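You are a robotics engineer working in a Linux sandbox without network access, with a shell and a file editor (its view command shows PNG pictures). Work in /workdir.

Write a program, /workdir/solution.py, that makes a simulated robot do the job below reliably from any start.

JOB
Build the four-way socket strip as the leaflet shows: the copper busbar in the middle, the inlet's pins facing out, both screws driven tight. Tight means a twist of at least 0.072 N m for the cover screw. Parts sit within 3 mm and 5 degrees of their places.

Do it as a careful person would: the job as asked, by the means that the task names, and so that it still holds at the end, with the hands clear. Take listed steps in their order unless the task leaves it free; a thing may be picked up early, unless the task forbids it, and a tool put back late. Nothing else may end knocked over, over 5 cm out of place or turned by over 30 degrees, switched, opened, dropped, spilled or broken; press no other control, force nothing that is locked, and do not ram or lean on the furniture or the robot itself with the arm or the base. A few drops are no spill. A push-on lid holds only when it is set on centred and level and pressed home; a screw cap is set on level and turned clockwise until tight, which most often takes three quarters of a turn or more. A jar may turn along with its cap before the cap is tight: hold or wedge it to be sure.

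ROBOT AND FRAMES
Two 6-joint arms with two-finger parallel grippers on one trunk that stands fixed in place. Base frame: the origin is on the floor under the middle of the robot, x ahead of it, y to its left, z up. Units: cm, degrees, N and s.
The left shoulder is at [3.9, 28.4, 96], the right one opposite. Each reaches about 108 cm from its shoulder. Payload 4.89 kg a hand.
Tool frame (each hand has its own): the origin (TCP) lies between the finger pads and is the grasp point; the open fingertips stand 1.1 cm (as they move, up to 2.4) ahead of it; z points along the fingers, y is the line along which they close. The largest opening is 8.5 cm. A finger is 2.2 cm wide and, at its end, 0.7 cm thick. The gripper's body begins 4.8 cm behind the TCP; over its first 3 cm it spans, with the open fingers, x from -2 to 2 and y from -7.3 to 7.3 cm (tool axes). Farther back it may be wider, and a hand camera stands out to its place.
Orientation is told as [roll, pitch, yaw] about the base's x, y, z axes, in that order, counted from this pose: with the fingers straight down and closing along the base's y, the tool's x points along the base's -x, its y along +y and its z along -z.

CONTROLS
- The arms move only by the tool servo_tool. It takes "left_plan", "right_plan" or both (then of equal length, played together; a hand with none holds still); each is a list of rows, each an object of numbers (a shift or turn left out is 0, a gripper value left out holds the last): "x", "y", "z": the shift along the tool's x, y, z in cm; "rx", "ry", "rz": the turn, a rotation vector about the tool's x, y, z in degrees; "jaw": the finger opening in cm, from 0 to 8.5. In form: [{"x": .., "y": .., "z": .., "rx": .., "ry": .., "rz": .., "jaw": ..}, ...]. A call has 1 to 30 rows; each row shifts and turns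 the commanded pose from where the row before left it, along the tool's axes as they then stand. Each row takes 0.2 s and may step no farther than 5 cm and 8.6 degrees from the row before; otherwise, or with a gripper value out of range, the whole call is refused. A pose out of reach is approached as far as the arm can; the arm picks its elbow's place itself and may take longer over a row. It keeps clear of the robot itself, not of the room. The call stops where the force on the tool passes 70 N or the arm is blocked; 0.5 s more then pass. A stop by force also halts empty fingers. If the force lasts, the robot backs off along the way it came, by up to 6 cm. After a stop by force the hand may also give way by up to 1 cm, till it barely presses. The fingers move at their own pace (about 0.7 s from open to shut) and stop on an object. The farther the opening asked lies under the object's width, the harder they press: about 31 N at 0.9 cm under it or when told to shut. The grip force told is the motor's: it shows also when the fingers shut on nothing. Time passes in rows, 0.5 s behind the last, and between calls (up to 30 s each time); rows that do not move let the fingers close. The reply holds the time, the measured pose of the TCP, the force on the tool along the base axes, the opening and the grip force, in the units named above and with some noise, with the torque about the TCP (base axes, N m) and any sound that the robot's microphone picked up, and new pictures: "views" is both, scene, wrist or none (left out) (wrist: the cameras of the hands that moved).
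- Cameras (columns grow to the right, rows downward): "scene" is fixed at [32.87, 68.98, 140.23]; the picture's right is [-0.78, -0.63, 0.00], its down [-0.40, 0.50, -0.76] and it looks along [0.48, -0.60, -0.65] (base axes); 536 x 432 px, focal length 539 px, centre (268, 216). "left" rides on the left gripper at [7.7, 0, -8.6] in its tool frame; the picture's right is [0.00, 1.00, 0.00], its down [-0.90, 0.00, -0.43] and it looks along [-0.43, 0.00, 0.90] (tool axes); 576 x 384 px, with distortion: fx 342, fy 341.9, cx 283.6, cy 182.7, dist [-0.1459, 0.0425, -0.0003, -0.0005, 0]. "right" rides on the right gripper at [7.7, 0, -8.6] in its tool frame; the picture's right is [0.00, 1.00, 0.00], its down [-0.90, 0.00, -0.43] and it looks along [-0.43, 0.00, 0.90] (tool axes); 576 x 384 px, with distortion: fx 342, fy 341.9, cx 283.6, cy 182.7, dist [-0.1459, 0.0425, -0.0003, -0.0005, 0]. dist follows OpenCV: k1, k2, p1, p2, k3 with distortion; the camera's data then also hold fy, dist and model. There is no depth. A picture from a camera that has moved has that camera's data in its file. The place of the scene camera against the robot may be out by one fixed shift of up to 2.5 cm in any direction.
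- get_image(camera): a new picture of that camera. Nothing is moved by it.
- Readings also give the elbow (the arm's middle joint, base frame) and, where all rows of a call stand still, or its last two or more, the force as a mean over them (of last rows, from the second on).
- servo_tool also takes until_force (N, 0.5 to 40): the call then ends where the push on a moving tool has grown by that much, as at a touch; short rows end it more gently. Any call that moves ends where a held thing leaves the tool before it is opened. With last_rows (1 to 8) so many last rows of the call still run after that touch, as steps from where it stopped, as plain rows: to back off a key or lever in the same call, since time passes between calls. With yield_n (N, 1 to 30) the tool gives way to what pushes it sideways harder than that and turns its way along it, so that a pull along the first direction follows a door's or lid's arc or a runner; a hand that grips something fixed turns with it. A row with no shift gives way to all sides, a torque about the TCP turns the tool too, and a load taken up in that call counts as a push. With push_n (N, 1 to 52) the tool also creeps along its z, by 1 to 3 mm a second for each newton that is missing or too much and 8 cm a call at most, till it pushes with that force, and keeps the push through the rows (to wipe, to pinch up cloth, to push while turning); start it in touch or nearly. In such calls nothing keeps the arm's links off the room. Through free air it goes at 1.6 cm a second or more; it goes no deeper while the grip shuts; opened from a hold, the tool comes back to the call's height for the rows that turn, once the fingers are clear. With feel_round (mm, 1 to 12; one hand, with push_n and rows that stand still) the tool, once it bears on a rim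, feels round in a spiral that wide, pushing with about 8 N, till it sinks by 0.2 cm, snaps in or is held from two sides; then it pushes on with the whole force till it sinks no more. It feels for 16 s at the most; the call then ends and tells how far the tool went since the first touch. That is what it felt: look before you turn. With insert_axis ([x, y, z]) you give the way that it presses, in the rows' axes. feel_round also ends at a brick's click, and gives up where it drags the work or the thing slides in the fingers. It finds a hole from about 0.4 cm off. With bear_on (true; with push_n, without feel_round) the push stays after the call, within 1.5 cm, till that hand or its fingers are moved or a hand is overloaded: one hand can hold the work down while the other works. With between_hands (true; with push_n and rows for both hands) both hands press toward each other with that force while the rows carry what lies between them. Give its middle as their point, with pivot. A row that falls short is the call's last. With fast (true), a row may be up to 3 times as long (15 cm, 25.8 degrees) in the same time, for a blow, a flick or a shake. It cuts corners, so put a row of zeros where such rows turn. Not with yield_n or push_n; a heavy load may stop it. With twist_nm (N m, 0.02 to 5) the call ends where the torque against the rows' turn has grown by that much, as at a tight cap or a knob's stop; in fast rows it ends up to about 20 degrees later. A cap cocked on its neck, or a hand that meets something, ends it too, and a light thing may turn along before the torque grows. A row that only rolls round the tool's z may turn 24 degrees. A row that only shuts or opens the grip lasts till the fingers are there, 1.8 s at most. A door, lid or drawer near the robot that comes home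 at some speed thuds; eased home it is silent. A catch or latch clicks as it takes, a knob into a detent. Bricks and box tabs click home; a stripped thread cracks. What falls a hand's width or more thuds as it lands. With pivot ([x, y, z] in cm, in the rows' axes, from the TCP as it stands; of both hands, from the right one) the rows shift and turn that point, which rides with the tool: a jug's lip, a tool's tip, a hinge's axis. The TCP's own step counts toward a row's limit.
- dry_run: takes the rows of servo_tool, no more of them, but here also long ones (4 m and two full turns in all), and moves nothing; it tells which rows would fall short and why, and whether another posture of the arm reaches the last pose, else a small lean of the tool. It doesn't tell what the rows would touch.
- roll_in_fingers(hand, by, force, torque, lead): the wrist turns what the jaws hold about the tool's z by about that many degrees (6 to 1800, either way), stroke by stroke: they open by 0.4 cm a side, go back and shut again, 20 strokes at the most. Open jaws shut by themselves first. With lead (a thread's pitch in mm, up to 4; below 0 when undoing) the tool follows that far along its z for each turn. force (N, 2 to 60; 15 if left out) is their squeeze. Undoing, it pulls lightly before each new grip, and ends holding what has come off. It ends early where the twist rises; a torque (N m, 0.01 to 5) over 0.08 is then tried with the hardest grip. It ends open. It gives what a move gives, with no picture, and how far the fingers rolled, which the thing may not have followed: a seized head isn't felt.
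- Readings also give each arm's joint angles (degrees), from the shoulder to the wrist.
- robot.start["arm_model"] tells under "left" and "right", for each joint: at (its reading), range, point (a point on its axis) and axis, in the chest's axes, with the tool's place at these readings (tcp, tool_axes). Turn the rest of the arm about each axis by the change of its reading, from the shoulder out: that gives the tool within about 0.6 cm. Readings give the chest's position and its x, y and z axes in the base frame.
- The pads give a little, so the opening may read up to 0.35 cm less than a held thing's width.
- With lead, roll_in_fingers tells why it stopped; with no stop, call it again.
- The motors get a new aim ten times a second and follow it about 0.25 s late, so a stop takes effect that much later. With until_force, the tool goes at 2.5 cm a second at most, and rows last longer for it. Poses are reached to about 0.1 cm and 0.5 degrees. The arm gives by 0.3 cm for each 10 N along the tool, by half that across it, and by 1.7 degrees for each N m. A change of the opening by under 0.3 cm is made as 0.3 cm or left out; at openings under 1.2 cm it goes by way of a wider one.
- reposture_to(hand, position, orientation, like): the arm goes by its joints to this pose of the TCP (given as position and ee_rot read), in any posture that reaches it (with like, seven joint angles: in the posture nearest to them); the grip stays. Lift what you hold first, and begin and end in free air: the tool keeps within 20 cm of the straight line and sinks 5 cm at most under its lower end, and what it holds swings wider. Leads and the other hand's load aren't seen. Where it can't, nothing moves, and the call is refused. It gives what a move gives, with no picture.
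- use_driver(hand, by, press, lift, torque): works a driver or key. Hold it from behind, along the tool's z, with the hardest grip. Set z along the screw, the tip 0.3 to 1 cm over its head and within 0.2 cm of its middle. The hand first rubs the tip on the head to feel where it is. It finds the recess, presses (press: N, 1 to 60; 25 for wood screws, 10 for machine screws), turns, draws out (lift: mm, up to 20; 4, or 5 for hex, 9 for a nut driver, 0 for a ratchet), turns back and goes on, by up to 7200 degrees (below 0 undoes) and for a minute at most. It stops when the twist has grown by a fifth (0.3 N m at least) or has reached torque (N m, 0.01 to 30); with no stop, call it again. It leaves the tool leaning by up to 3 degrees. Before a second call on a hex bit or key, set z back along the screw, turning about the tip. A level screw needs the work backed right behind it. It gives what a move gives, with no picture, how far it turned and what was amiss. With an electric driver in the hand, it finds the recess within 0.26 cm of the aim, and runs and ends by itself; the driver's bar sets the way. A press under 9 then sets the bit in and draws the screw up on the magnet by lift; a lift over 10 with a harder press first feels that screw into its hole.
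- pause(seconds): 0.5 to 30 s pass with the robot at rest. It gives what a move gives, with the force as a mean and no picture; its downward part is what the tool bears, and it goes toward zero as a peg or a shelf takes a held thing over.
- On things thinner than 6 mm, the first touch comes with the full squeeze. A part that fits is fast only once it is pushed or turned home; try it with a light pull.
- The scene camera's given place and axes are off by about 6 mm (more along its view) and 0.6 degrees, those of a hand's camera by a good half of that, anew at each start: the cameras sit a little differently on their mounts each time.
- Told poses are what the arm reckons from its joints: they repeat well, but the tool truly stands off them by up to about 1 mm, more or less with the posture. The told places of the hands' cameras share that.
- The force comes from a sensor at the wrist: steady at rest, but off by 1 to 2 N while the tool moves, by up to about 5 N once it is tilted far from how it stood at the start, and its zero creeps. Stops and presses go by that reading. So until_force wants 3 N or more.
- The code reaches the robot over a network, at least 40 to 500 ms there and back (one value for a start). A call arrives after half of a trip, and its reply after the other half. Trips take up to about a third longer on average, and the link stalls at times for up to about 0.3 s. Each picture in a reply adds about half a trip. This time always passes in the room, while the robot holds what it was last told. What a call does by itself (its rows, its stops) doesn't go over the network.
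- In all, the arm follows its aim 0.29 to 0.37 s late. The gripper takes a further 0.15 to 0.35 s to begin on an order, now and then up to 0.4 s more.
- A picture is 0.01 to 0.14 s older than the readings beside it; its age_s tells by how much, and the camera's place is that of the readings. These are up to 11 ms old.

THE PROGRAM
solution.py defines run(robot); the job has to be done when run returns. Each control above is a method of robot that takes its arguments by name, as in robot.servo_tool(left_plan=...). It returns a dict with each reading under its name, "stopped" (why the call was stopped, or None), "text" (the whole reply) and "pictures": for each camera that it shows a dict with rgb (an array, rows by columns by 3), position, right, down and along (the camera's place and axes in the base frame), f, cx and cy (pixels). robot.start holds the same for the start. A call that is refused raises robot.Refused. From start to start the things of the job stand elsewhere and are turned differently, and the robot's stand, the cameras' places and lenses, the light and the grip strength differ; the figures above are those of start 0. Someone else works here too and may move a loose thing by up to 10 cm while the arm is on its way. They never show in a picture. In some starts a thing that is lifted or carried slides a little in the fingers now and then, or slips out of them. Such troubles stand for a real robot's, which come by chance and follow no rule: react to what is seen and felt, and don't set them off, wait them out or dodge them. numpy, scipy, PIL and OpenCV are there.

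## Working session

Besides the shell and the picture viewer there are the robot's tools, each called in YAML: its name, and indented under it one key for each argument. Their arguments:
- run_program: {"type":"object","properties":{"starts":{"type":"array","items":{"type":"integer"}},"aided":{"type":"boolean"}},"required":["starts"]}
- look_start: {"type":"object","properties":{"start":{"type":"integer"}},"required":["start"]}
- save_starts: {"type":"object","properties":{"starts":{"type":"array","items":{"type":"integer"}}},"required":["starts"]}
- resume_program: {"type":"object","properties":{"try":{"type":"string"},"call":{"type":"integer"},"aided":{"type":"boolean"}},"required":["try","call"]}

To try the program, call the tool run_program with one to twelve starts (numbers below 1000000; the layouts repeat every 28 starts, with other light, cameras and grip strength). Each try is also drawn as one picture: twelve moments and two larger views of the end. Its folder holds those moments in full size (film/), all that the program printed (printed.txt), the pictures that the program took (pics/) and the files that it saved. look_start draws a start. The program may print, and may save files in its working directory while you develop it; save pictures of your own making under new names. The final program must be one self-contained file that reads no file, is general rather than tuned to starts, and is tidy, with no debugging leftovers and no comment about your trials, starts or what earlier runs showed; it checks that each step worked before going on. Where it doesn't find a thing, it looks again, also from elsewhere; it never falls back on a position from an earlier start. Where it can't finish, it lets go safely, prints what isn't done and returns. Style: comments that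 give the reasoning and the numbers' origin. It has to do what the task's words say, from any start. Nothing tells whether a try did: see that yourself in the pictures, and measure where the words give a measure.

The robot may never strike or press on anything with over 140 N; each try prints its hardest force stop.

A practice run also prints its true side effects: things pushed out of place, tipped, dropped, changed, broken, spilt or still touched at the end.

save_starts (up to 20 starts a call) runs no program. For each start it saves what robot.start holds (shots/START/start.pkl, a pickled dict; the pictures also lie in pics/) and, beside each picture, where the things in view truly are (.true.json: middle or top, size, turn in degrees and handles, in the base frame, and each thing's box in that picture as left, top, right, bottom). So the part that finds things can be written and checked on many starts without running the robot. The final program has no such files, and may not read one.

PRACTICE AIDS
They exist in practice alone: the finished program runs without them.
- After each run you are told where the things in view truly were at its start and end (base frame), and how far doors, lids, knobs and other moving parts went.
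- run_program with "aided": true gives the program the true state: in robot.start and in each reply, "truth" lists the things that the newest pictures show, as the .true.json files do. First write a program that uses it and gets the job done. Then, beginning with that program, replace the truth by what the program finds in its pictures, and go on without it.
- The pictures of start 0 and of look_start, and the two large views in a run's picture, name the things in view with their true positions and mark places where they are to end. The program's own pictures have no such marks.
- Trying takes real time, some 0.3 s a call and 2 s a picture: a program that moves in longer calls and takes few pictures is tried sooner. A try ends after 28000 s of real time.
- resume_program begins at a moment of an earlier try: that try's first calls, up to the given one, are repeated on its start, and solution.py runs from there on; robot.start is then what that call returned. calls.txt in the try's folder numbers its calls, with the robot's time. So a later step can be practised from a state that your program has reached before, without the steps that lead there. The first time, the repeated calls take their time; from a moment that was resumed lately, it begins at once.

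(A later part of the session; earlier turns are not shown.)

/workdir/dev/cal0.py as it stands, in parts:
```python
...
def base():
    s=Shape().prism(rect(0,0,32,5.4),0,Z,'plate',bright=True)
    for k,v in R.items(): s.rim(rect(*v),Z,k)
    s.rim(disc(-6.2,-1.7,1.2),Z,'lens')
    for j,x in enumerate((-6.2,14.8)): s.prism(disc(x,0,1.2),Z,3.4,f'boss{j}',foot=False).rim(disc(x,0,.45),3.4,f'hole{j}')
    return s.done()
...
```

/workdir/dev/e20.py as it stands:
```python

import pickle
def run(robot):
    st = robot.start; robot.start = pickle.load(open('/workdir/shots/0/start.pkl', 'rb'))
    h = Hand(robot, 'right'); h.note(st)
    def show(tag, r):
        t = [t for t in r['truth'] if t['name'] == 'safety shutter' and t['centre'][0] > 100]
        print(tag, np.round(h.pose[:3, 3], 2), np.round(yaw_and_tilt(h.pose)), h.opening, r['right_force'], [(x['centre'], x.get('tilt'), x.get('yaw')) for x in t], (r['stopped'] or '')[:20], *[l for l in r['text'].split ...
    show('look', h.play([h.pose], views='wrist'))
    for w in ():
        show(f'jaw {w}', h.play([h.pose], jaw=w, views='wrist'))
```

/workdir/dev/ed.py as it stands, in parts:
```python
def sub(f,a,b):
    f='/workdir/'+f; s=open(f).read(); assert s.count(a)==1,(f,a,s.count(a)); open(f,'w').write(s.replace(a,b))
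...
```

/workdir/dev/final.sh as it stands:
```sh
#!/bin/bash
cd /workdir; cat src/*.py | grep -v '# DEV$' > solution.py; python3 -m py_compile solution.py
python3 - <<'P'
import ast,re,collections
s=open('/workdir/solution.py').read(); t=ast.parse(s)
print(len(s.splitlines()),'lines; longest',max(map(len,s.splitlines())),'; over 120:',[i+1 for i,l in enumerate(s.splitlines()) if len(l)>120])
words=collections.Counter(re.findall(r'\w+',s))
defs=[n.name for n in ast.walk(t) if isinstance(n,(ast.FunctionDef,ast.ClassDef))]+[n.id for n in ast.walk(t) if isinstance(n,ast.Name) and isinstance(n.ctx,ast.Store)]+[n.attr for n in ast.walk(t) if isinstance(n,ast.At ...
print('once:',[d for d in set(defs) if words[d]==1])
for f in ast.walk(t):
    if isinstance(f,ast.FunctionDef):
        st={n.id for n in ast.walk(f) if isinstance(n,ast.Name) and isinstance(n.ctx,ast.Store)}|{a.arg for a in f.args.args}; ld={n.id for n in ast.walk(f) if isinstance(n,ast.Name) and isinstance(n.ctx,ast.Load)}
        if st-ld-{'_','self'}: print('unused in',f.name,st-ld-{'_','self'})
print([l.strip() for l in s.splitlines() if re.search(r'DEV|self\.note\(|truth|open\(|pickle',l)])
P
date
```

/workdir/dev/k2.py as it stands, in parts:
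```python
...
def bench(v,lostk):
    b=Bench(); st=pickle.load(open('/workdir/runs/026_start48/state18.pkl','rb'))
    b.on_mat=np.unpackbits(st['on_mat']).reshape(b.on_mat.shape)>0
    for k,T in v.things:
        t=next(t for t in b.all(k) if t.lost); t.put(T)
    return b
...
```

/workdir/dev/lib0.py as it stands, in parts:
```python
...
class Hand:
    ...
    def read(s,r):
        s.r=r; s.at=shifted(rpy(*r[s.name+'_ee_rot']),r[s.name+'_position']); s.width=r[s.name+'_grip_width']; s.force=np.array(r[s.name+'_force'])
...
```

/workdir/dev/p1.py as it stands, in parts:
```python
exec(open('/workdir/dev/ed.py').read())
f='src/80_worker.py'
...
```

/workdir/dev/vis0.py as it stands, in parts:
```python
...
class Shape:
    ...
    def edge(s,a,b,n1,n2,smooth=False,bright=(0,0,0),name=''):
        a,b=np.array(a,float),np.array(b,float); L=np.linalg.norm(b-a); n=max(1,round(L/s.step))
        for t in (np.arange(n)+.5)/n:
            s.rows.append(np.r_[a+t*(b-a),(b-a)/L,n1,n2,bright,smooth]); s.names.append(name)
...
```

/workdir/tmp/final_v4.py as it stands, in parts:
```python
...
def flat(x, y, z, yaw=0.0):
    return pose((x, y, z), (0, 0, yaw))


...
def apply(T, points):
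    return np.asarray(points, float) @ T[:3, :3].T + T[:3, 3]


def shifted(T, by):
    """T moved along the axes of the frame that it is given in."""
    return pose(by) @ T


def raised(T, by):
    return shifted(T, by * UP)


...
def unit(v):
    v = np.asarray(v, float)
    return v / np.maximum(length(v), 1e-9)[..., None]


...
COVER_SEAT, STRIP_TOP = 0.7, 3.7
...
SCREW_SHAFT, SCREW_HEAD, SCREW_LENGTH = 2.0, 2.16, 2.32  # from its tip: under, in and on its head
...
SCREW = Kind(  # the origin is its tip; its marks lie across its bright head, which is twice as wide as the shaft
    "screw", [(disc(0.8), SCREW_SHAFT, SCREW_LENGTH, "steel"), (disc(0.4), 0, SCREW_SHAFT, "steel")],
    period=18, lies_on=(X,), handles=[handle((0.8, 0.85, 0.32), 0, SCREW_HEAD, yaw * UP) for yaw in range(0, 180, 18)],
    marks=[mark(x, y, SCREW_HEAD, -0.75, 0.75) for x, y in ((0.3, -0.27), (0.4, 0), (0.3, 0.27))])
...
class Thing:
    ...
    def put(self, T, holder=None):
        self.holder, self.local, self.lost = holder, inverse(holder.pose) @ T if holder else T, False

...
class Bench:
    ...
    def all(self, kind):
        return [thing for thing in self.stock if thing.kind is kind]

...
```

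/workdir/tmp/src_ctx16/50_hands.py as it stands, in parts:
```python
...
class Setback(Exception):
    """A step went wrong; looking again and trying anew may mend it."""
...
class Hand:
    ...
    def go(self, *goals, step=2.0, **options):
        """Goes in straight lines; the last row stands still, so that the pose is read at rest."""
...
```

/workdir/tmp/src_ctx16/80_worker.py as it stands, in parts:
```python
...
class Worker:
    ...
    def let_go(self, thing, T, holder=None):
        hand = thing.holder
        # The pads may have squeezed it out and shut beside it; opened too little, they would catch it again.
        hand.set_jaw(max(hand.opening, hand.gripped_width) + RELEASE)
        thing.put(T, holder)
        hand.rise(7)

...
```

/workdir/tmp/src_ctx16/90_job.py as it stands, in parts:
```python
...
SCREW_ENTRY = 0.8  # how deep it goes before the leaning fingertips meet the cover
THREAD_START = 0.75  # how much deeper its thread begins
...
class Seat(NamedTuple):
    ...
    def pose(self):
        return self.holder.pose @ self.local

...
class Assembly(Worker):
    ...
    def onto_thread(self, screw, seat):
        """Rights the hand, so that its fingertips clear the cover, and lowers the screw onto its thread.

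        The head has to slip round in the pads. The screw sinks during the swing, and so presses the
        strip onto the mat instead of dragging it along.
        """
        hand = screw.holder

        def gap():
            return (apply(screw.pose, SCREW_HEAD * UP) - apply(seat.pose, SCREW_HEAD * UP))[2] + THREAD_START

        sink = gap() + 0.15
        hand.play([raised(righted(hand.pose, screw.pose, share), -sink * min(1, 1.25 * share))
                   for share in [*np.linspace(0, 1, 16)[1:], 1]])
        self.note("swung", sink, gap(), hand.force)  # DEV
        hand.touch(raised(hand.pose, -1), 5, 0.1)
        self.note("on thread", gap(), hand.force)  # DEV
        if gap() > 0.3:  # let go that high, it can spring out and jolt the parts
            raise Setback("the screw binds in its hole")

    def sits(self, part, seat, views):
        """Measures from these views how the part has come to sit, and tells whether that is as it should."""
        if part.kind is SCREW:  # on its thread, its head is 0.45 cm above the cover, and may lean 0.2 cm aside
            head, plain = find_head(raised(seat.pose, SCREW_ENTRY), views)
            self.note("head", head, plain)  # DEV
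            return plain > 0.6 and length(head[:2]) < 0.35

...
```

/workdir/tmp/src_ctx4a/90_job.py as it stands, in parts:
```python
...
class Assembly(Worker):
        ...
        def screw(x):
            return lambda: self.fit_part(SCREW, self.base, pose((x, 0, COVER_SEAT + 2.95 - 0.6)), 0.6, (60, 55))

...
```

```bash
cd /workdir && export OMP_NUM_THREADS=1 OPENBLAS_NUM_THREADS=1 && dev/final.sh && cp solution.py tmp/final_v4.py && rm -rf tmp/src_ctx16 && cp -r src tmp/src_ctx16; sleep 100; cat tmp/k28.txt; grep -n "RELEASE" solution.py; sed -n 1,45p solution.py
```

```text
2164 lines; longest 120 ; over 120: []
once: []
['self.note(robot.start)', 'return self.note(getattr(self.robot, control)(**arguments))']
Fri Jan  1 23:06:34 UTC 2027
   base (0.83, [76.97, -6.23, 74.0, -0.0, -0.0, -90.29])
   cover (0.84, [89.22, -8.94, 74.0, -0.0, -0.0, -106.23])
   busbar rack (0.86, [68.65, 23.93, 74.0, 0.0, 0.0, 90.18])
   screwdriver's block (0.79, [78.58, -47.24, 74.0, 0.0, -0.0, 89.88])
   screw block (0.57, [87.94, -32.87, 74.0, -0.0, -0.0, 90.26])
   screwdriver (0.54, [78.57, -47.22, 74.4, 0.0, -0.0, 119.45])
   copper busbar (0.64, [85.57, 13.69, 74.0, 0.0, -0.0, 171.61])
   brass busbar (0.65, [68.68, 23.91, 74.4, 0.0, -0.0, 90.31])
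   brass busbar (0.64, [61.35, 28.06, 74.0, 0.0, -0.0, 91.46])
   insert (0.66, [97.29, 38.26, 74.0, 0.0, 0.0, -150.44])
   insert (0.64, [66.75, 9.28, 74.0, -0.0, 0.0, 110.81])
   insert (0.63, [77.79, 35.85, 74.0, 0.0, 0.0, 83.35])
   insert (0.55, [92.86, 19.13, 74.0, 0.0, -0.0, -1.34])
   shutter (0.7, [67.92, 1.67, 74.0, -0.0, -0.0, 167.82])
   shutter (0.64, [67.83, -34.24, 74.0, -0.0, -0.0, 63.99])
   shutter (0.64, [69.53, -12.58, 74.0, 0.0, 0.0, -103.28])
   shutter (0.53, [65.2, -25.65, 74.0, -0.0, 0.0, -7.41])
   inlet (0.7, [71.29, -29.28, 74.0, -0.0, 0.0, 19.7])
   rocker (0.35, [69.46, -18.39, 74.0, 0.0, -0.0, 123.95])
   cutout (0.75, [58.53, -23.63, 74.0, -0.0, 0.0, 33.46])
   surge block (0.68, [78.81, -27.14, 74.0, -0.0, -0.0, -175.55])
   pilot lens (0.75, [72.95, -33.86, 74.0, -0.0, -0.0, 64.73])
   screw (0.58, [86.67, -43.53, 74.2, -96.49, 37.84, 106.49])
   screw (0.53, [94.26, -29.23, 74.2, -28.24, 80.92, 31.16])
1233:RELEASE = 0.55  # by which the jaws open to let go; a change under 0.3 is not made truly
1331:                    total += room(without_it, hand, there, width + RELEASE, tightest)
1531:        hand.set_jaw(max(hand.opening, hand.gripped_width) + RELEASE)
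1563:                        and obstacles.admit(hand, raised(there, 0.5), hand.opening + RELEASE, 0.3, 0)):
"""Builds the four-way socket strip in the leaflet's order, and drives both of its screws tight.

The parts have under a millimetre of play, which is less than the arms and the cameras are true to.
So each thing has a model that is fitted to the hand cameras' pictures, a held part is measured in
the same picture as its seat, and the last millimetres are found by touch. Every step is checked by
eye or by force; after a setback the hands are freed, what is missing is sought, and it starts anew.
"""

import contextlib
import functools
import itertools
import math
from typing import NamedTuple

import cv2
import numpy as np
from scipy import ndimage
from scipy.spatial import ConvexHull, KDTree
from scipy.spatial.transform import Rotation

# ---------------------------------------------------------------------------------------------
# Poses: 4 x 4 matrices, lengths in cm, angles in degrees
# ---------------------------------------------------------------------------------------------

AXES = X, Y, UP = np.eye(3)
FINGERS_DOWN = np.diag([-1.0, 1.0, -1.0, 1.0])  # the tool's axes at roll = pitch = yaw = 0


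def pose(shift=(0, 0, 0), turn=(0, 0, 0)):
    """The pose with this origin and this rotation vector."""
    T = np.eye(4)
    T[:3, :3] = cv2.Rodrigues(np.radians(np.array(turn, float)))[0]
    T[:3, 3] = shift
    return T


def flat(x, y, z, yaw=0.0):
    return pose((x, y, z), (0, 0, yaw))


def framed(x, y, z, origin):
    """The pose with these axes, made exactly square."""
    T = pose(origin)
    left, _, right = np.linalg.svd(np.c_[x, y, z])
    T[:3, :3] = left @ right
```

```bash
cd /workdir && cat > solution.py <<'E'
def show(tag, r):
    print('##', tag, r['time_s'], r['stopped'], r['right_position'], r['right_force'], r['right_grip_width'], r['right_grip_force'])
    for t in r.get('truth') or ():
        if any(k in t['name'] for k in ('screw ', 'cover screw', 'base')) and 'holder' not in t['name']: print('   ', t['name'], t['centre'], t['tilt'])
def run(robot):
    r = robot.servo_tool(right_plan=[{'x': 0.1}] * 8 + [{}], views='both'); show('aside', r)
    r = robot.servo_tool(right_plan=[{'jaw': 1.43}], views='none'); show('open', r)
    r = robot.servo_tool(right_plan=[{'z': -1}] * 4, views='both'); show('risen', r)
E
grep -h "on thread\|swung" runs/0[5-7]*/log.txt | awk '{$1=$2=$3=""; print}' | paste - - | head -80
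```

```text
   swung 0.82 0.07 [-0.6, -0.6, 4.5]	   on thread 0.07 [0.5, -0.3, 1.8]
   swung 0.79 -0.13 [0.2, 0.4, 1.0]	   on thread -0.13 [0.0, 0.1, 1.5]
   swung 0.83 0.10 [-0.6, -1.5, 4.2]	   on thread 0.10 [0.6, -0.1, 0.6]
   swung 0.82 0.09 [-1.2, 2.0, 4.7]	   on thread 0.08 [-0.2, 1.0, 0.9]
   swung 0.72 0.10 [-0.8, 2.4, 5.0]	   on thread 0.10 [-0.2, 1.6, 1.5]
   swung 0.85 -0.04 [-1.1, 1.4, 3.9]	   on thread -0.04 [0.5, -0.9, 1.6]
   swung 0.89 0.16 [1.7, 1.4, 5.7]	   on thread 0.16 [0.5, 0.0, 0.7]
   swung 0.75 0.10 [-0.9, 1.3, 3.1]	   on thread 0.11 [0.5, 0.1, 0.1]
   swung 0.93 0.11 [-1.6, -0.2, 7.1]	   on thread 0.11 [0.2, 0.4, 0.9]
   swung 0.98 0.13 [-1.7, -0.2, 6.3]	   on thread 0.13 [-0.6, 0.0, 1.5]
   swung 0.82 0.06 [-0.1, 2.5, 4.5]	   on thread 0.06 [1.0, 2.8, 1.3]
   swung 0.71 0.06 [3.3, 2.0, 2.9]	   on thread 0.06 [0.7, 1.9, 1.0]
   swung 0.80 0.07 [0.3, -0.7, 4.4]	   on thread 0.08 [0.7, -0.6, 0.9]
   swung 0.76 0.02 [2.2, -2.8, 3.4]	   on thread 0.02 [0.2, -0.2, 1.7]
   swung 0.84 0.07 [-1.4, 0.1, 3.5]	   on thread 0.07 [-0.3, -0.7, 0.0]
   swung 0.81 0.05 [-1.5, 1.0, 4.4]	   on thread 0.05 [-0.1, 0.1, 0.3]
   swung 0.90 0.05 [0.2, 1.5, 5.7]	   on thread 0.05 [1.8, -0.2, 1.3]
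   swung 0.94 0.06 [-3.1, -0.4, 3.7]	   on thread 0.06 [-0.9, -0.8, -0.7]
   swung 0.71 0.08 [-1.0, -1.4, 4.8]	   on thread 0.09 [0.1, -0.8, 1.3]
   swung 0.80 -0.04 [2.2, 2.6, 2.0]	   on thread -0.04 [1.0, 0.3, 0.7]
   swung 0.90 0.06 [-0.7, 2.1, 5.0]	   on thread 0.05 [0.2, 0.7, 0.9]
   swung 0.76 0.00 [-0.7, -0.4, 2.5]	   on thread 0.00 [-0.3, 0.1, 1.5]
   swung 0.93 -0.01 [-1.5, -0.6, 4.6]	   on thread -0.01 [-0.7, -0.2, 1.5]
   swung 0.78 0.11 [-1.3, 1.3, 4.5]	   on thread 0.11 [-0.5, 0.1, 0.8]
   swung 0.96 0.06 [-2.1, 1.5, 4.9]	   on thread 0.05 [-0.9, 1.2, 1.0]
   swung 0.82 0.02 [-0.4, 1.5, 5.5]	   on thread 0.03 [0.1, 1.5, 2.0]
   swung 0.83 0.09 [-0.8, -0.8, 5.6]	   on thread 0.09 [-0.4, -0.5, 2.0]
   swung 0.76 -0.03 [0.0, 0.5, 4.7]	   on thread -0.03 [0.6, -0.4, 2.9]
   swung 1.07 -0.02 [-1.2, -1.0, 3.8]	   on thread -0.01 [0.5, -0.7, 0.3]
   swung 0.84 0.04 [-1.1, 1.9, 3.0]	   on thread 0.04 [-0.3, 0.7, -0.4]
   swung 0.85 0.03 [-4.9, -1.1, 4.5]	   on thread 0.03 [-0.5, 0.2, -0.5]
   swung 0.84 0.08 [-0.7, -3.7, 4.5]	   on thread 0.08 [0.1, 0.2, 0.2]
   swung 0.63 -0.05 [-3.9, -1.9, 2.8]	   on thread -0.06 [-0.3, -0.6, -0.3]
   swung 0.75 -0.13 [0.2, -0.5, 1.7]	   on thread -0.13 [-0.3, 0.0, 2.1]
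   swung 0.85 -0.02 [0.4, 1.7, 3.5]	   on thread -0.02 [0.5, -0.3, 0.7]
   swung 0.81 -0.04 [-1.0, 0.3, 3.6]	   on thread -0.04 [-1.0, 0.6, 2.0]
   swung 0.74 0.06 [-1.2, 0.4, 5.2]	   on thread 0.06 [0.0, 0.5, 1.3]
   swung 1.04 0.04 [-3.6, 0.1, 5.1]	   on thread 0.04 [-0.6, 0.2, 1.6]
   swung 0.90 -0.11 [1.3, 2.2, 1.1]	   on thread -0.11 [0.5, 0.7, 1.1]
   swung 1.02 -0.04 [1.1, 1.2, 2.9]	   on thread -0.03 [-0.1, 0.1, 0.7]
   swung 0.92 0.09 [-4.1, -0.6, 5.1]	   on thread 0.09 [-0.2, -0.5, 1.2]
   swung 1.01 0.04 [-2.6, -0.4, 4.5]	   on thread 0.04 [-1.8, -1.3, 0.6]
   swung 0.80 0.10 [1.1, -0.6, 4.2]	   on thread 0.10 [-0.1, 0.1, 0.3]
   swung 1.10 0.05 [2.4, 1.8, 3.3]	   on thread 0.05 [2.0, 1.5, 1.0]
   swung 0.81 0.03 [4.7, 1.5, 3.6]	   on thread 0.02 [2.9, 1.5, 0.8]
   swung 0.86 -0.09 [-0.2, 1.1, 2.6]	   on thread -0.09 [0.6, 0.6, 0.3]
   swung 0.83 -0.04 [-2.9, 0.3, 3.2]	   on thread -0.04 [1.5, 0.2, 0.4]
   swung 0.83 -0.05 [-1.5, -2.2, 3.0]	   on thread -0.05 [0.1, 0.3, 0.2]
   swung 0.92 0.08 [-0.5, -0.3, 4.6]	   on thread 0.08 [0.4, -0.3, 1.2]
   swung 0.84 0.10 [-0.6, 0.7, 5.1]	   on thread 0.10 [-0.2, 0.2, 2.0]
   swung 0.71 0.15 [-3.5, 1.4, 7.8]	   on thread 0.15 [-1.5, -0.1, 2.6]
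```

resume_program:
  try: "077_start228"
  call: 606
  aided: true

```text
start 228: the program ran to its end; ended at 1932 s after 3 calls; force stops 0; side effects: none; picture: runs/081_start228/film.png
truly, at the start (base frame, cm): strip base middle [72.0, -17.7, 75.7], turned -91.0 degrees; brass busbar middle [59.0, 19.2, 74.8], turned 94.0 degrees; copper busbar middle [73.5, 12.9, 75.2], turned -89.0 degrees; brass busbar middle [69.9, 12.8, 75.2], turned -89.0 degrees; socket insert middle [83.6, 5.1, 75.1], turned 29.0 degrees; safety shutter middle [58.8, -17.6, 74.5], turned -25.0 degrees; socket insert middle [83.7, 16.3, 75.1], turned 0.0 degrees; safety shutter middle [64.3, -9.9, 74.5], turned 69.0 degrees; socket insert middle [68.3, 31.3, 75.1], turned -155.0 degrees; safety shutter middle [95.3, -41.7, 74.5], turned -58.0 degrees; socket insert middle [90.1, 17.6, 75.1], turned -88.0 degrees; safety shutter middle [62.9, -36.2, 74.5], turned -95.0 degrees; power inlet middle [64.4, -27.0, 75.2], turned 178.0 degrees; overload cutout middle [67.1, -39.6, 75.8], turned -146.0 degrees; surge block middle [77.5, -54.8, 75.1], turned 4.0 degrees; rocker unit middle [67.4, -50.8, 75.9], turned 101.0 degrees
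truly, at the end (base frame, cm): strip base middle [72.2, -18.3, 75.7], turned -90.0 degrees; safety shutter middle [72.2, -29.7, 76.9], turned -90.0 degrees; safety shutter middle [72.1, -25.3, 76.9], turned -90.0 degrees; power inlet middle [72.3, -3.3, 75.6], turned -90.0 degrees; strip cover middle [72.2, -18.3, 76.2], turned -90.0 degrees; cover screw middle [72.1, -33.0, 77.4], turned -180.0 degrees; screw holder middle [87.8, -43.0, 74.8], turned -90.0 degrees; cross screwdriver middle [91.4, -55.9, 81.9], turned -56.0 degrees; screwdriver holder middle [91.4, -55.9, 76.7], turned -56.0 degrees; leaflet middle [106.3, -11.6, 87.3], turned -95.0 degrees
## aside 1926.8 stopped in row 7 (right hand): the held thing left the tool; the commanded pose is now the measured one [71.54, -31.18, 80.14] [0.7, 0.0, -1.2] 0.0 34.5
    strip base [72.2, -18.3, 75.7] 0
## open 1929.0 None [71.55, -31.2, 80.18] [0.5, -0.1, -0.4] 1.39 0.1
    strip base [72.2, -18.3, 75.7] 0
## risen 1930.9 None [71.61, -31.14, 84.12] [0.9, 0.3, -1.2] 1.39 0.1
    strip base [72.2, -18.3, 75.7] 0
    cover screw [72.1, -33.0, 77.4] 0
```

```bash
cd /workdir && for r in 036 037 050; do for f in runs/${r}_*/log.txt; do echo $f; grep -i "swung\|thread\|opening\|righted" $f | head -8 | cut -c1-170; done; done; grep -ln "opening" dev/e*.py; grep -h "left the tool" runs/0[5-7]*/log.txt | cut -c1-150 | head -20; grep -n "grip_width\|opening" dev/devtail.py
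```

```text
runs/036_start45/log.txt
runs/037_start45/log.txt
runs/050_start0/log.txt
465s c141 p35 swung 0.82 0.07 [-0.6, -0.6, 4.5]
466s c142 p35 on thread 0.07 [0.5, -0.3, 1.8]
727s c232 p44 swung 0.79 -0.13 [0.2, 0.4, 1.0]
729s c233 p44 on thread -0.13 [0.0, 0.1, 1.5]
runs/050_start10/log.txt
runs/050_start20/log.txt
383s c123 p31 swung 0.83 0.10 [-0.6, -1.5, 4.2]
385s c124 p31 on thread 0.10 [0.6, -0.1, 0.6]
532s c178 p40 swung 0.82 0.09 [-1.2, 2.0, 4.7]
534s c179 p40 on thread 0.08 [-0.2, 1.0, 0.9]
runs/050_start24/log.txt
289s c97 p29 swung 0.72 0.10 [-0.8, 2.4, 5.0]
290s c98 p29 on thread 0.10 [-0.2, 1.6, 1.5]
378s c129 p35 swung 0.85 -0.04 [-1.1, 1.4, 3.9]
379s c130 p35 on thread -0.04 [0.5, -0.9, 1.6]
runs/050_start26/log.txt
364s c123 p30 swung 0.89 0.16 [1.7, 1.4, 5.7]
365s c124 p30 on thread 0.16 [0.5, 0.0, 0.7]
471s c164 p37 swung 0.75 0.10 [-0.9, 1.3, 3.1]
473s c165 p37 on thread 0.11 [0.5, 0.1, 0.1]
runs/050_start8/log.txt
449s c143 p39 swung 0.93 0.11 [-1.6, -0.2, 7.1]
451s c144 p39 on thread 0.11 [0.2, 0.4, 0.9]
577s c186 p46 swung 0.98 0.13 [-1.7, -0.2, 6.3]
579s c187 p46 on thread 0.13 [-0.6, 0.0, 1.5]
dev/e10.py
dev/e11.py
dev/e12.py
dev/e13.py
dev/e16.py
dev/e17.py
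dev/e18.py
dev/e19.py
dev/e20.py
dev/e8.py
350s c102 p28    >> stopped in row 7 (left hand): the held thing left the tool; the commanded pose is now the measured one
350s c102 p28 SETBACK stopped in row 7 (left hand): the held thing left the tool; the commanded pose is now the measured one
296s c89 p32    >> stopped in row 4 (right hand): the held thing left the tool; the commanded pose is now the measured one
296s c89 p32 SETBACK stopped in row 4 (right hand): the held thing left the tool; the commanded pose is now the measured one
180s c51 p21    >> stopped in row 6 (left hand): the held thing left the tool; the commanded pose is now the measured one
180s c51 p21 SETBACK stopped in row 6 (left hand): the held thing left the tool; the commanded pose is now the measured one
227s c66 p25    >> stopped in row 7 (left hand): the held thing left the tool; the commanded pose is now the measured one
227s c66 p25 SETBACK stopped in row 7 (left hand): the held thing left the tool; the commanded pose is now the measured one
169s c51 p21    >> stopped in row 10 (left hand): the held thing left the tool; the commanded pose is now the measured one
169s c51 p21 SETBACK stopped in row 10 (left hand): the held thing left the tool; the commanded pose is now the measured one
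806s c284 p81    >> stopped in row 10 (right hand): the held thing left the tool; the commanded pose is now the measured one
806s c284 p81 SETBACK stopped in row 10 (right hand): the held thing left the tool; the commanded pose is now the measured one
974s c352 p98    >> stopped in row 8 (right hand): the held thing left the tool; the commanded pose is now the measured one
974s c352 p98 SETBACK stopped in row 8 (right hand): the held thing left the tool; the commanded pose is now the measured one
801s c301 p82    >> stopped in row 7 (right hand): the held thing left the tool; the commanded pose is now the measured one
801s c301 p82 SETBACK stopped in row 7 (right hand): the held thing left the tool; the commanded pose is now the measured one
1579s c601 p145    >> stopped in row 6 (left hand): the held thing left the tool; the commanded pose is now the measured one
1579s c601 p145 SETBACK stopped in row 6 (left hand): the held thing left the tool; the commanded pose is now the measured one
1730s c658 p156    >> stopped in row 13 (right hand): the held thing left the tool; the commanded pose is now the measured one
1730s c658 p156 SETBACK stopped in row 13 (right hand): the held thing left the tool; the commanded pose is now the measured one
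9:        return f'{a.hand.name} tool{np.round(a.tool[:3,3],2).tolist()} open {a.opening:.1f} goal{np.round(T[:3,3],1).tolist()} yt{np.round(yaw_and_tilt(T)).tolist()}'
31:    pickle.dump(dict(pic=pic, hand=self.name, opening=self.opening, mount=self.mount, pose=self.pose,
48:        hands=[(h.mount, h.pads, h.pose, h.opening) for h in w.hands], home=[t.first_taken_at for t in T], dh=w.driving_hand.name, S={k: v for k, v in _S.items() if k != 'w'}), open(f'state{n:02d}.pkl', 'wb'))
54:    for h, x in zip(w.hands, d['hands']): h.mount, h.pads, h.pose, h.opening = x
```

```bash
cd /workdir && cat src/70_grasps.py
```

```text
# ---------------------------------------------------------------------------------------------
# Choosing a grasp
# ---------------------------------------------------------------------------------------------

UPRIGHT = (0, -10, 10, -20, 20)  # tilts at which the camera still judges a seat well
ANY_TILT = (0, -15, 15, -25, 25, -35, 35, -42, 42, -47, 47, 55)
RELEASE = 0.55  # by which the jaws open to let go; a change under 0.3 is not made truly
SKEWS = (-15, 15, -30, 30, -45, 45, -60, 60)
DEPTHS = (0.45, 0.52, 0.7, 0.85, 1.0, 1.3, 1.7, 2.2, 2.8, 3.5)  # of the fingertips under a handle's top
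PAD = np.array([(x, 0, -back) for x in np.arange(-1.05, 1.1, 0.1) for back in np.arange(0.05, 3.7, 0.1)])


class Grasp(NamedTuple):
    hand: Hand
    tool: np.ndarray  # in the thing's frame as it lies
    held: np.ndarray  # the thing in the tool's frame, once the jaws have squared it
    width: float
    opening: float  # on the way in
    goal: np.ndarray


@functools.cache
def pad_places(half_length, deepest, tilt, depths):
    """Ways to lay a pad on a face that it may go down by `deepest`.

    Each is (merit, place of the pad's tip along the face and in height over its top). The merit
    grows with the area touched, up to the 4 square cm beyond which the grip is no firmer.
    """
    pad, places = apply(tool_pose((0, 0, 0), 0, tilt), PAD)[:, ::2], []
    for depth in sorted({min(depth, deepest) for depth in depths}):
        height = 1.1 * abs(math.sin(math.radians(tilt))) - depth
        on = pad[pad[:, 1] + height < 0, 0]
        # A screw's head is so short that an upright pad covers it even when it is well off centre.
        play = 0.9 if half_length < 0.3 and abs(tilt) < 10 else half_length
        for share in (0, -0.35, 0.35, -0.7, 0.7) if len(on) else ():
            along = share * play - on.mean()
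            area = 0.01 * np.sum(np.abs(on + along) < half_length)
            if area > min(0.3, 0.25 * half_length * deepest):
                places.append((0.5 * math.log(min(area, 4)) - 0.6 * abs(share), along, height))
    return places


def holds(thing, tilts, skews):
    """Ways to grip a thing as it lies, best first: (merit, tool pose, width, normal of the gripped faces)."""
    T, found = thing.pose, []
    underside = apply(T, thing.kind.hull)[:, 2].min()
    most_level = min(abs((T @ frame)[2, 1]) for frame, _ in thing.kind.handles)
    for rank, (frame, size) in enumerate(thing.kind.handles):
        frame = T @ frame
        if abs(frame[2, 1]) > min(most_level + 0.15, 0.5):
            continue
        centre, yaw = frame[:3, 3], yaw_and_tilt(frame)[0]
        half_length, half_height = (np.abs(axis @ frame[:3, :3]) @ size / 2 for axis in (flat(0, 0, 0, yaw)[:3, 0], UP))
        low = centre[2] + half_height - underside < 0.9  # a screw is taken with the fingertips on the mat
        foot, top = ((underside + 0.02, centre[2] + 0.1) if low
                     else (max(centre[2] - half_height, underside + 0.25), centre[2] + half_height))
        off_balance = length((centre - thing.middle)[:2]) + 0.1 * (rank > 0) + 10 * abs(frame[2, 1])
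        for tilt, flip, skew in itertools.product(tilts, (0, 180), skews):
            lean = tool_pose((0, 0, 0), yaw + flip + skew, tilt)
            missed = sum(length(rotvec(inverse(lean) @ tool)) < 12 for tool in thing.missed_with)
            # Jaws that come askew meet the thing while they are wider open, and so stand higher.
            first_met = min(8.5, (size[1] + 2.2 * math.sin(math.radians(abs(skew)))) / math.cos(math.radians(skew)))
            depths = DEPTHS[-1:] if low else [d for d in DEPTHS if d > 0.44 + tip_reach(size[1]) - tip_reach(first_met)]
            for merit, along, height in pad_places(round(half_length, 2), round(top - foot, 2), tilt, tuple(depths)):
                tip = tool_pose((along, 0, top + height), 0, tilt) @ pose((0, 0, -tip_reach(size[1])))
                found.append((merit - 0.12 * off_balance - (tilt / 50) ** 2 - abs(skew) / 30 - missed,
                              flat(*centre[:2], 0, yaw + flip + skew) @ tip, size[1],
                              frame[:3, 1] * (-1 if flip else 1)))
    return sorted(found, key=lambda hold: -hold[0])


def plan_grasp(bench, hands, thing, goals, tilts=ANY_TILT, skews=(0,), tightest=0.3, tilt_cost=0.0,
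               allows=lambda hand, there, goal: True):
    """The best grasp with which a hand can take the thing and leave it at one of the goals.

    With a skew the jaws come at the thing askew and square it as they shut, which lets a leaning
    hand reach farther. `tightest` is the least room that the fingers need at the goal, and
    `allows` may ask more of the tool's pose there.
    """
    with_it, without_it = bench.obstacles(), bench.obstacles(thing)
    best, best_merit = None, -np.inf

    def room(obstacles, hand, T, opening, least):
        """A bonus of up to 0.5 for the room around the hand; minus infinity if it has none."""
        grades = (0.75, 0.12, 0.5), (0.3, 0.12, 0.35), (0.1, 0.12, 0.25), (0, 0, 0)
        return next((bonus for margin, gap, bonus in grades
                     if margin >= least and obstacles.admit(hand, T, opening, margin, gap)), -np.inf)

    for merit, tool, width, normal in holds(thing, tilts, skews):
        if merit + 1.1 < best_merit:
            break
        able = [hand for hand in hands if hand.reaches(tool)]
        if not able or not without_it.admit(able[0], tool, width, 0.1, 0.12):
            continue
        squaring = turn_between(normal, tool[:3, 1])
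        held = inverse(tool) @ turned(thing.pose, squaring, apply(tool, tip_reach(width) * UP))
        slacks = (2.5, 4, 6) if length(squaring) > 10 else (2, 1.4, 0.9)
        for hand in able:
            openings = [width + slack for slack in slacks if width + slack < 8.6]
            bonus, opening = max((room(with_it, hand, tool, opening, 0.3), opening) for opening in openings)
            for goal in goals:
                there = goal @ inverse(held)
                total = merit + bonus - tilt_cost * abs(yaw_and_tilt(there)[1]) + 0.1 * hand.is_out
                if total + 0.5 > best_merit and hand.can_work_at(there) and allows(hand, there, goal):
                    total += room(without_it, hand, there, width + RELEASE, tightest)
                    total -= 0.0005 * abs(hand.posture(tool)[1] - hand.posture(there)[1])
                    if total > best_merit:
                        best, best_merit = Grasp(hand, inverse(thing.pose) @ tool, held, width, opening, goal), total
    return best
```

```bash
cd /workdir && grep -n "opening" dev/e1[6-9].py dev/e20.py | cut -c1-220; head -20 runs/037_start45/log.txt | cut -c1-200; echo; for r in 04[4-9]; do for f in runs/${r}_*/log.txt; do grep -il "swing\|swung\|righted" $f; done; done
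```

```text
dev/e16.py:10:        print(tag, np.round(h.pose[:3, 3], 2), h.opening, r['right_force'], r['right_moment'], *[(n[:9], t[n]['centre'], t[n].get('tilt'), t[n].get('yaw', t[n].get('turn'))) for n in ('strip base', 'strip c
dev/e16.py:18:    show('open', h.play([h.pose], jaw=h.opening + RELEASE, views='wrist'))
dev/e17.py:9:        print(k, tag, h.opening, r['right_force'], *[(n[:9], t[n]['centre'], t[n].get('tilt'), t[n].get('yaw')) for n in ('strip cover', 'rocker unit', 'cover screw') if n in t], (r['stopped'] or '')[:20], *
dev/e17.py:20:    t = show(0, 'open', h.play([h.pose], jaw=h.opening + 0.6, views='wrist'))
dev/e17.py:29:        if abs(h.opening - 0.87) > 0.15: print(k, 'opening', h.opening); break
dev/e17.py:34:            t = show(k, 'open', h.play([h.pose], jaw=h.opening + 0.6, views='wrist'))
dev/e18.py:9:        print(k, tag, h.opening, r['right_force'], *[(n[:9], t[n]['centre'], t[n].get('tilt'), t[n].get('yaw')) for n in ('strip cover', 'rocker unit', 'cover screw') if n in t], file=log, flush=True)
dev/e18.py:19:        t = show(k, 'open', h.play([h.pose], jaw=h.opening + 0.6, views='wrist'))
dev/e18.py:27:        if abs(h.opening - 0.87) > 0.15: print(k, 'opening', h.opening); break
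dev/e19.py:10:        print(tag, np.round(h.pose[:3, 3], 2), h.opening, r[HAND + '_force'], *[(n[:9], t[n]['centre'], t[n].get('tilt'), t[n].get('yaw', t[n].get('turn'))) for n in ('strip cover', 'cover screw') if n in t
dev/e19.py:19:    show('open', h.play([h.pose], jaw=h.opening + RELEASE, views='wrist'))
dev/e20.py:8:        print(tag, np.round(h.pose[:3, 3], 2), np.round(yaw_and_tilt(h.pose)), h.opening, r['right_force'], [(x['centre'], x.get('tilt'), x.get('yaw')) for x in t], (r['stopped'] or '')[:20], *[l for l in r[
0 look 0.88 [1.1, -1.7, 0.9] [0.19, 0.09, -0.03] ('bas', [84.2, -15.0, 75.7], 0) ('cov', [84.2, -15.0, 76.2], 0) ('scr', [84.3, -8.9, 78.1], 5) 
0 down 0.78 0.88 [1.0, 0.8, -0.1] [0.02, 0.17, -0.04] ('bas', [84.3, -15.2, 75.7], 0) ('cov', [84.3, -15.2, 76.2], 0) ('scr', [84.3, -9.0, 77.4], 0) stopped in row 12 (r
0 open 1.47 [1.1, 0.0, -0.3] [0.0, 0.14, -0.03] ('bas', [84.3, -15.2, 75.7], 0) ('cov', [84.3, -15.2, 76.2], 0) ('scr', [84.3, -9.0, 77.4], 0) 
1 grip 0.88 [1.9, 1.3, 0.5] [-0.03, 0.2, -0.03] ('bas', [84.2, -15.3, 75.7], 0) ('cov', [84.2, -15.3, 76.2], 0) ('scr', [84.2, -9.1, 77.4], 0) 
1 away 0.88 [1.9, -2.0, 0.2] [0.02, 0.13, 0.02] ('bas', [84.2, -15.2, 75.7], 0) ('cov', [84.2, -15.2, 76.2], 0) ('scr', [84.2, -9.0, 78.2], 6) 
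1 back 0.88 [0.4, 3.0, -0.7] [0.14, 0.19, -0.05] ('bas', [84.2, -15.2, 75.7], 0) ('cov', [84.2, -15.2, 76.2], 0) ('scr', [84.2, -9.0, 78.3], 5) 
1 down 0.90 0.88 [-0.1, 0.5, 0.4] [0.0, 0.18, -0.02] ('bas', [84.2, -15.2, 75.7], 0) ('cov', [84.1, -15.2, 76.2], 0) ('scr', [84.2, -9.0, 77.4], 0) stopped in row 12 (r
1 open 1.47 [1.1, 0.3, 0.0] [-0.03, 0.16, -0.04] ('bas', [84.2, -15.2, 75.7], 0) ('cov', [84.1, -15.2, 76.2], 0) ('scr', [84.2, -9.0, 77.4], 0) 
2 grip 0.88 [1.9, 0.8, 0.7] [0.03, 0.17, -0.02] ('bas', [84.1, -15.2, 75.7], 0) ('cov', [84.1, -15.2, 76.2], 0) ('scr', [84.1, -9.0, 77.4], 0) 
2 away 0.88 [3.5, -3.1, -0.2] [-0.03, 0.13, 0.02] ('bas', [84.1, -15.2, 75.7], 0) ('cov', [84.1, -15.2, 76.2], 0) ('scr', [84.1, -9.0, 78.1], 5) 
2 back 0.88 [0.7, 2.6, 0.2] [0.16, 0.16, -0.04] ('bas', [84.1, -15.2, 75.7], 0) ('cov', [84.1, -15.2, 76.2], 0) ('scr', [84.1, -9.0, 78.1], 2) 
2 down 0.70 0.88 [1.7, 0.0, 0.7] [0.08, 0.22, -0.03] ('bas', [84.1, -15.2, 75.7], 0) ('cov', [84.1, -15.2, 76.2], 0) ('scr', [84.1, -9.0, 77.4], 0) stopped in row 11 (r
2 open 1.47 [1.5, -0.6, 0.2] [0.1, 0.19, -0.03] ('bas', [84.1, -15.2, 75.7], 0) ('cov', [84.1, -15.2, 76.2], 0) ('scr', [84.1, -9.0, 77.4], 0) 
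3 grip 0.88 [1.7, -0.4, 0.5] [0.08, 0.21, 0.0] ('bas', [84.1, -15.2, 75.7], 0) ('cov', [84.1, -15.2, 76.2], 0) ('scr', [84.1, -9.0, 77.4], 0) 
3 away 0.88 [0.1, -3.6, -0.5] [0.05, 0.23, 0.1] ('bas', [84.1, -15.1, 75.7], 0) ('cov', [84.1, -15.1, 76.2], 0) ('scr', [84.1, -9.0, 78.4], 9) 
3 back 0.88 [1.1, 1.9, -0.6] [0.1, 0.16, -0.04] ('bas', [84.1, -15.1, 75.7], 0) ('cov', [84.1, -15.1, 76.2], 0) ('scr', [84.1, -8.9, 78.5], 1) 
3 down 1.06 0.88 [1.5, 0.6, 0.8] [-0.02, 0.22, -0.03] ('bas', [84.1, -15.1, 75.7], 0) ('cov', [84.1, -15.1, 76.2], 0) ('scr', [84.1, -8.9, 77.4], 0) stopped in row 12 (r
3 open 1.44 [2.0, 0.4, 0.3] [-0.03, 0.26, -0.04] ('bas', [84.1, -15.1, 75.7], 0) ('cov', [84.1, -15.1, 76.2], 0) ('scr', [84.1, -8.9, 77.4], 0) 
4 grip 0.88 [-0.9, 1.8, 1.0] [0.03, 0.2, 0.02] ('bas', [84.1, -15.1, 75.7], 0) ('cov', [84.1, -15.1, 76.2], 0) ('scr', [84.1, -8.9, 77.4], 0) 
4 away 0.88 [-1.1, -1.8, -1.9] [0.04, 0.17, 0.04] ('bas', [84.2, -15.0, 75.7], 0) ('cov', [84.2, -15.0, 76.2], 0) ('scr', [84.2, -8.9, 78.3], 5) 

runs/045_start82/log.txt
runs/046_start0/log.txt
runs/046_start10/log.txt
runs/046_start16/log.txt
runs/046_start20/log.txt
runs/046_start24/log.txt
runs/046_start26/log.txt
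runs/046_start5/log.txt
runs/046_start8/log.txt
```

```bash
cd /workdir && cp tmp/src_ctx15/50_hands.py tmp/src_ctx15/80_worker.py src/ && python3 - <<'E'
exec(open('dev/ed.py').read())
sub('src/90_job.py','''            raise Setback("the screw binds in its hole")
''','''            raise Setback("the screw binds in its hole")
        # The head is 0.85 cm wide and held near the pads' edge. If they have squeezed it out, they now bear on
        # it from the side, and would flick it as they open; so they first move off it.
        if hand.opening < 0.6:
            away = unit((hand.pose[:3, 3] - apply(screw.pose, SCREW_HEAD * UP)) * (1, 1, 0))
            with contextlib.suppress(Setback):  # the move ends where the screw is felt to leave the fingers
                hand.go(shifted(hand.pose, 0.8 * away), step=0.1)
''')
E
dev/final.sh && cp solution.py tmp/final_v4.py && rm -rf tmp/src_ctx16 && cp -r src tmp/src_ctx16 && diff tmp/final_v3.py solution.py
cat > dev/p228.py <<'E'

def run(robot):
    def show(tag, r):
        print('##', tag, r['time_s'], r['stopped'], r['right_position'], r['right_force'], r['right_grip_width'])
        for t in r.get('truth') or ():
            if t['name'] in ('cover screw', 'strip base'): print('   ', t['name'], t['centre'], t['tilt'])
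    cam = dict(right=X, down=Y, along=UP, position=UP)
    class R:
        start = {**robot.start, 'pictures': dict(left=cam, right=cam)}; Refused = robot.Refused
        def __getattr__(self, k): return getattr(robot, k)
    w = Assembly(R()); hand = w.hands[1]; screw = w.bench.all(SCREW)[0]
    w.base.put(flat(72.2, -18.2, 74, -91)); seat = Seat(w.base, pose((14.8, 0, STRIP_TOP - SCREW_ENTRY)), SCREW_ENTRY)
    screw.put(shifted(raised(seat.pose, -THREAD_START), hand.pose[:3, 0] * 0.4), hand)
    play, touch = hand.play, hand.touch
    skip = [1]
    hand.play = lambda *a, **k: skip.pop() if skip else play(*a, **k)  # the swing and the touch are done already
    hand.touch = lambda *a: WAIT and robot.pause(seconds=WAIT)
    w.onto_thread(screw, seat); print(hand.pose[:3, 3], hand.opening)
    w.let_go(screw, seat.pose)
    show('end', robot.servo_tool(right_plan=[{}], views='both'))
WAIT = 0
E
cat tmp/final_v4.py dev/p228.py > solution.py
```

```text
2167 lines; longest 120 ; over 120: []
once: []
['self.note(robot.start)', 'return self.note(getattr(self.robot, control)(**arguments))']
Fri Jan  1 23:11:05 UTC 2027
966a967,968
> # In the order in which they are sought. Large things come first, so that they are no longer mistaken for small
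> # ones; but the inlet, which its marks tell for sure, comes before the rocker, which it resembles.
968c970
<          + [ROCKER, INLET, CUTOUT, SURGE_BLOCK, LENS, SCREW, SCREW])
---
>          + [INLET, ROCKER, CUTOUT, SURGE_BLOCK, LENS, SCREW, SCREW])
1157,1160c1159
<         """Seeks the lost things in these views; `fallen` ones also tipped over or on top of others.
< 
<         Large things come first, so that they are no longer mistaken for small ones.
<         """
---
>         """Seeks the lost things in these views; `fallen` ones also tipped over or on top of others."""
1894a1894,1899
>         # The head is 0.85 cm wide and held near the pads' edge. If they have squeezed it out, they now bear on
>         # it from the side, and would flick it as they open; so they first move off it.
>         if hand.opening < 0.6:
>             away = unit((hand.pose[:3, 3] - apply(screw.pose, SCREW_HEAD * UP)) * (1, 1, 0))
>             with contextlib.suppress(Setback):  # the move ends where the screw is felt to leave the fingers
>                 hand.go(shifted(hand.pose, 0.8 * away), step=0.1)
```

resume_program:
  try: "077_start228"
  call: 606
  aided: true

```text
start 228: the program ran to its end; ended at 1934 s after 4 calls; force stops 0; side effects: none; picture: runs/082_start228/film.png
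truly, at the start (base frame, cm): strip base middle [72.0, -17.7, 75.7], turned -91.0 degrees; brass busbar middle [59.0, 19.2, 74.8], turned 94.0 degrees; copper busbar middle [73.5, 12.9, 75.2], turned -89.0 degrees; brass busbar middle [69.9, 12.8, 75.2], turned -89.0 degrees; socket insert middle [83.6, 5.1, 75.1], turned 29.0 degrees; safety shutter middle [58.8, -17.6, 74.5], turned -25.0 degrees; socket insert middle [83.7, 16.3, 75.1], turned 0.0 degrees; safety shutter middle [64.3, -9.9, 74.5], turned 69.0 degrees; socket insert middle [68.3, 31.3, 75.1], turned -155.0 degrees; safety shutter middle [95.3, -41.7, 74.5], turned -58.0 degrees; socket insert middle [90.1, 17.6, 75.1], turned -88.0 degrees; safety shutter middle [62.9, -36.2, 74.5], turned -95.0 degrees; power inlet middle [64.4, -27.0, 75.2], turned 178.0 degrees; overload cutout middle [67.1, -39.6, 75.8], turned -146.0 degrees; surge block middle [77.5, -54.8, 75.1], turned 4.0 degrees; rocker unit middle [67.4, -50.8, 75.9], turned 101.0 degrees
truly, at the end (base frame, cm): strip base middle [72.2, -18.3, 75.7], turned -90.0 degrees; safety shutter middle [72.2, -29.7, 76.9], turned -90.0 degrees; safety shutter middle [72.2, -20.9, 76.9], turned -90.0 degrees; safety shutter middle [72.1, -25.3, 76.9], turned -90.0 degrees; power inlet middle [72.3, -3.3, 75.6], turned -90.0 degrees; strip cover middle [72.2, -18.3, 76.2], turned -90.0 degrees; cover screw middle [72.1, -33.0, 77.4], turned -180.0 degrees; screw holder middle [87.8, -43.0, 74.8], turned -90.0 degrees; cross screwdriver middle [91.4, -55.9, 81.9], turned -56.0 degrees; screwdriver holder middle [91.4, -55.9, 76.7], turned -56.0 degrees; leaflet middle [106.3, -11.6, 87.3], turned -95.0 degrees
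[ 71.54 -31.18  80.14] 0.0
## end 1933.0 None [71.52, -31.18, 87.14] [0.7, 0.5, -1.4] 0.59
    strip base [72.2, -18.3, 75.7] 0
    cover screw [72.1, -33.0, 77.4] 0
```

```bash
cd /workdir && sed -i 's/^WAIT = 0/WAIT = 0.7/' solution.py
```

```text
(no output)
```

resume_program:
  try: "077_start228"
  call: 606
  aided: true

```text
start 228: the program ran to its end; ended at 1936 s after 5 calls; force stops 0; side effects: none; picture: runs/083_start228/film.png
truly, at the start (base frame, cm): strip base middle [72.0, -17.7, 75.7], turned -91.0 degrees; brass busbar middle [59.0, 19.2, 74.8], turned 94.0 degrees; copper busbar middle [73.5, 12.9, 75.2], turned -89.0 degrees; brass busbar middle [69.9, 12.8, 75.2], turned -89.0 degrees; socket insert middle [83.6, 5.1, 75.1], turned 29.0 degrees; safety shutter middle [58.8, -17.6, 74.5], turned -25.0 degrees; socket insert middle [83.7, 16.3, 75.1], turned 0.0 degrees; safety shutter middle [64.3, -9.9, 74.5], turned 69.0 degrees; socket insert middle [68.3, 31.3, 75.1], turned -155.0 degrees; safety shutter middle [95.3, -41.7, 74.5], turned -58.0 degrees; socket insert middle [90.1, 17.6, 75.1], turned -88.0 degrees; safety shutter middle [62.9, -36.2, 74.5], turned -95.0 degrees; power inlet middle [64.4, -27.0, 75.2], turned 178.0 degrees; overload cutout middle [67.1, -39.6, 75.8], turned -146.0 degrees; surge block middle [77.5, -54.8, 75.1], turned 4.0 degrees; rocker unit middle [67.4, -50.8, 75.9], turned 101.0 degrees
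truly, at the end (base frame, cm): strip base middle [71.9, -18.5, 75.7], turned -89.0 degrees; safety shutter middle [71.9, -29.9, 76.9], turned -89.0 degrees; safety shutter middle [71.9, -21.1, 76.9], turned -89.0 degrees; safety shutter middle [71.9, -25.5, 76.9], turned -89.0 degrees; power inlet middle [71.7, -3.8, 75.9], turned -89.0 degrees; strip cover middle [71.9, -18.5, 76.2], turned -89.0 degrees; cover screw middle [72.0, -33.2, 77.4], turned -135.0 degrees; screw holder middle [87.8, -43.0, 74.8], turned -90.0 degrees; cross screwdriver middle [91.4, -55.9, 81.9], turned -56.0 degrees; screwdriver holder middle [91.4, -55.9, 76.7], turned -56.0 degrees; leaflet middle [106.3, -11.6, 87.3], turned -95.0 degrees
[ 71.54 -31.21  80.13] 0.0
## end 1935.1 None [71.52, -31.2, 87.07] [0.2, 0.0, -1.6] 0.59
    strip base [71.9, -18.5, 75.7] 0
    cover screw [72.0, -33.2, 77.4] 0
```

```bash
cd /workdir && cp tmp/final_v4.py solution.py
```

```text
(no output)
```

```bash
cd /workdir && sed 's/hand.go(shifted(hand.pose, 0.8 \* away), step=0.1)/hand.go(shifted(hand.pose, 1.5 * away))/' tmp/final_v4.py > tmp/vb.py; cat tmp/vb.py dev/p228.py | sed "s/^WAIT = 0/WAIT = 0.7/; s/('cover screw', 'strip base')/('cover screw', 'strip base', 'power inlet')/" > solution.py; grep -n "1.5 \* away" solution.py
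```

```text
1899:                hand.go(shifted(hand.pose, 1.5 * away))
```

resume_program:
  try: "077_start228"
  call: 606
  aided: true

```text
start 228: the program ran to its end; ended at 1935 s after 5 calls; force stops 0; side effects: none; picture: runs/084_start228/film.png
truly, at the start (base frame, cm): strip base middle [72.0, -17.7, 75.7], turned -91.0 degrees; brass busbar middle [59.0, 19.2, 74.8], turned 94.0 degrees; copper busbar middle [73.5, 12.9, 75.2], turned -89.0 degrees; brass busbar middle [69.9, 12.8, 75.2], turned -89.0 degrees; socket insert middle [83.6, 5.1, 75.1], turned 29.0 degrees; safety shutter middle [58.8, -17.6, 74.5], turned -25.0 degrees; socket insert middle [83.7, 16.3, 75.1], turned 0.0 degrees; safety shutter middle [64.3, -9.9, 74.5], turned 69.0 degrees; socket insert middle [68.3, 31.3, 75.1], turned -155.0 degrees; safety shutter middle [95.3, -41.7, 74.5], turned -58.0 degrees; socket insert middle [90.1, 17.6, 75.1], turned -88.0 degrees; safety shutter middle [62.9, -36.2, 74.5], turned -95.0 degrees; power inlet middle [64.4, -27.0, 75.2], turned 178.0 degrees; overload cutout middle [67.1, -39.6, 75.8], turned -146.0 degrees; surge block middle [77.5, -54.8, 75.1], turned 4.0 degrees; rocker unit middle [67.4, -50.8, 75.9], turned 101.0 degrees
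truly, at the end (base frame, cm): strip base middle [72.2, -18.2, 75.7], turned -90.0 degrees; safety shutter middle [72.0, -29.6, 76.9], turned -90.0 degrees; safety shutter middle [72.1, -20.8, 76.9], turned -90.0 degrees; safety shutter middle [72.1, -25.2, 76.9], turned -90.0 degrees; power inlet middle [72.2, -3.2, 75.6], turned -90.0 degrees; strip cover middle [72.2, -18.2, 76.2], turned -91.0 degrees; cover screw middle [72.0, -32.9, 77.4], turned -129.0 degrees; screw holder middle [87.8, -43.0, 74.8], turned -90.0 degrees; cross screwdriver middle [91.4, -55.9, 81.9], turned -56.0 degrees; screwdriver holder middle [91.4, -55.9, 76.7], turned -56.0 degrees; leaflet middle [106.3, -11.6, 87.3], turned -95.0 degrees
[ 71.35 -30.31  80.13] 0.0
## end 1934.6 None [71.33, -30.31, 87.1] [0.4, 0.0, -1.8] 0.59
    strip base [72.2, -18.2, 75.7] 0
    power inlet [72.2, -3.2, 75.6] 0
    cover screw [72.0, -32.9, 77.4] 0
```

```bash
cd /workdir && sed -i 's/^WAIT = 0.7/WAIT = 0/' solution.py
```

```text
(no output)
```

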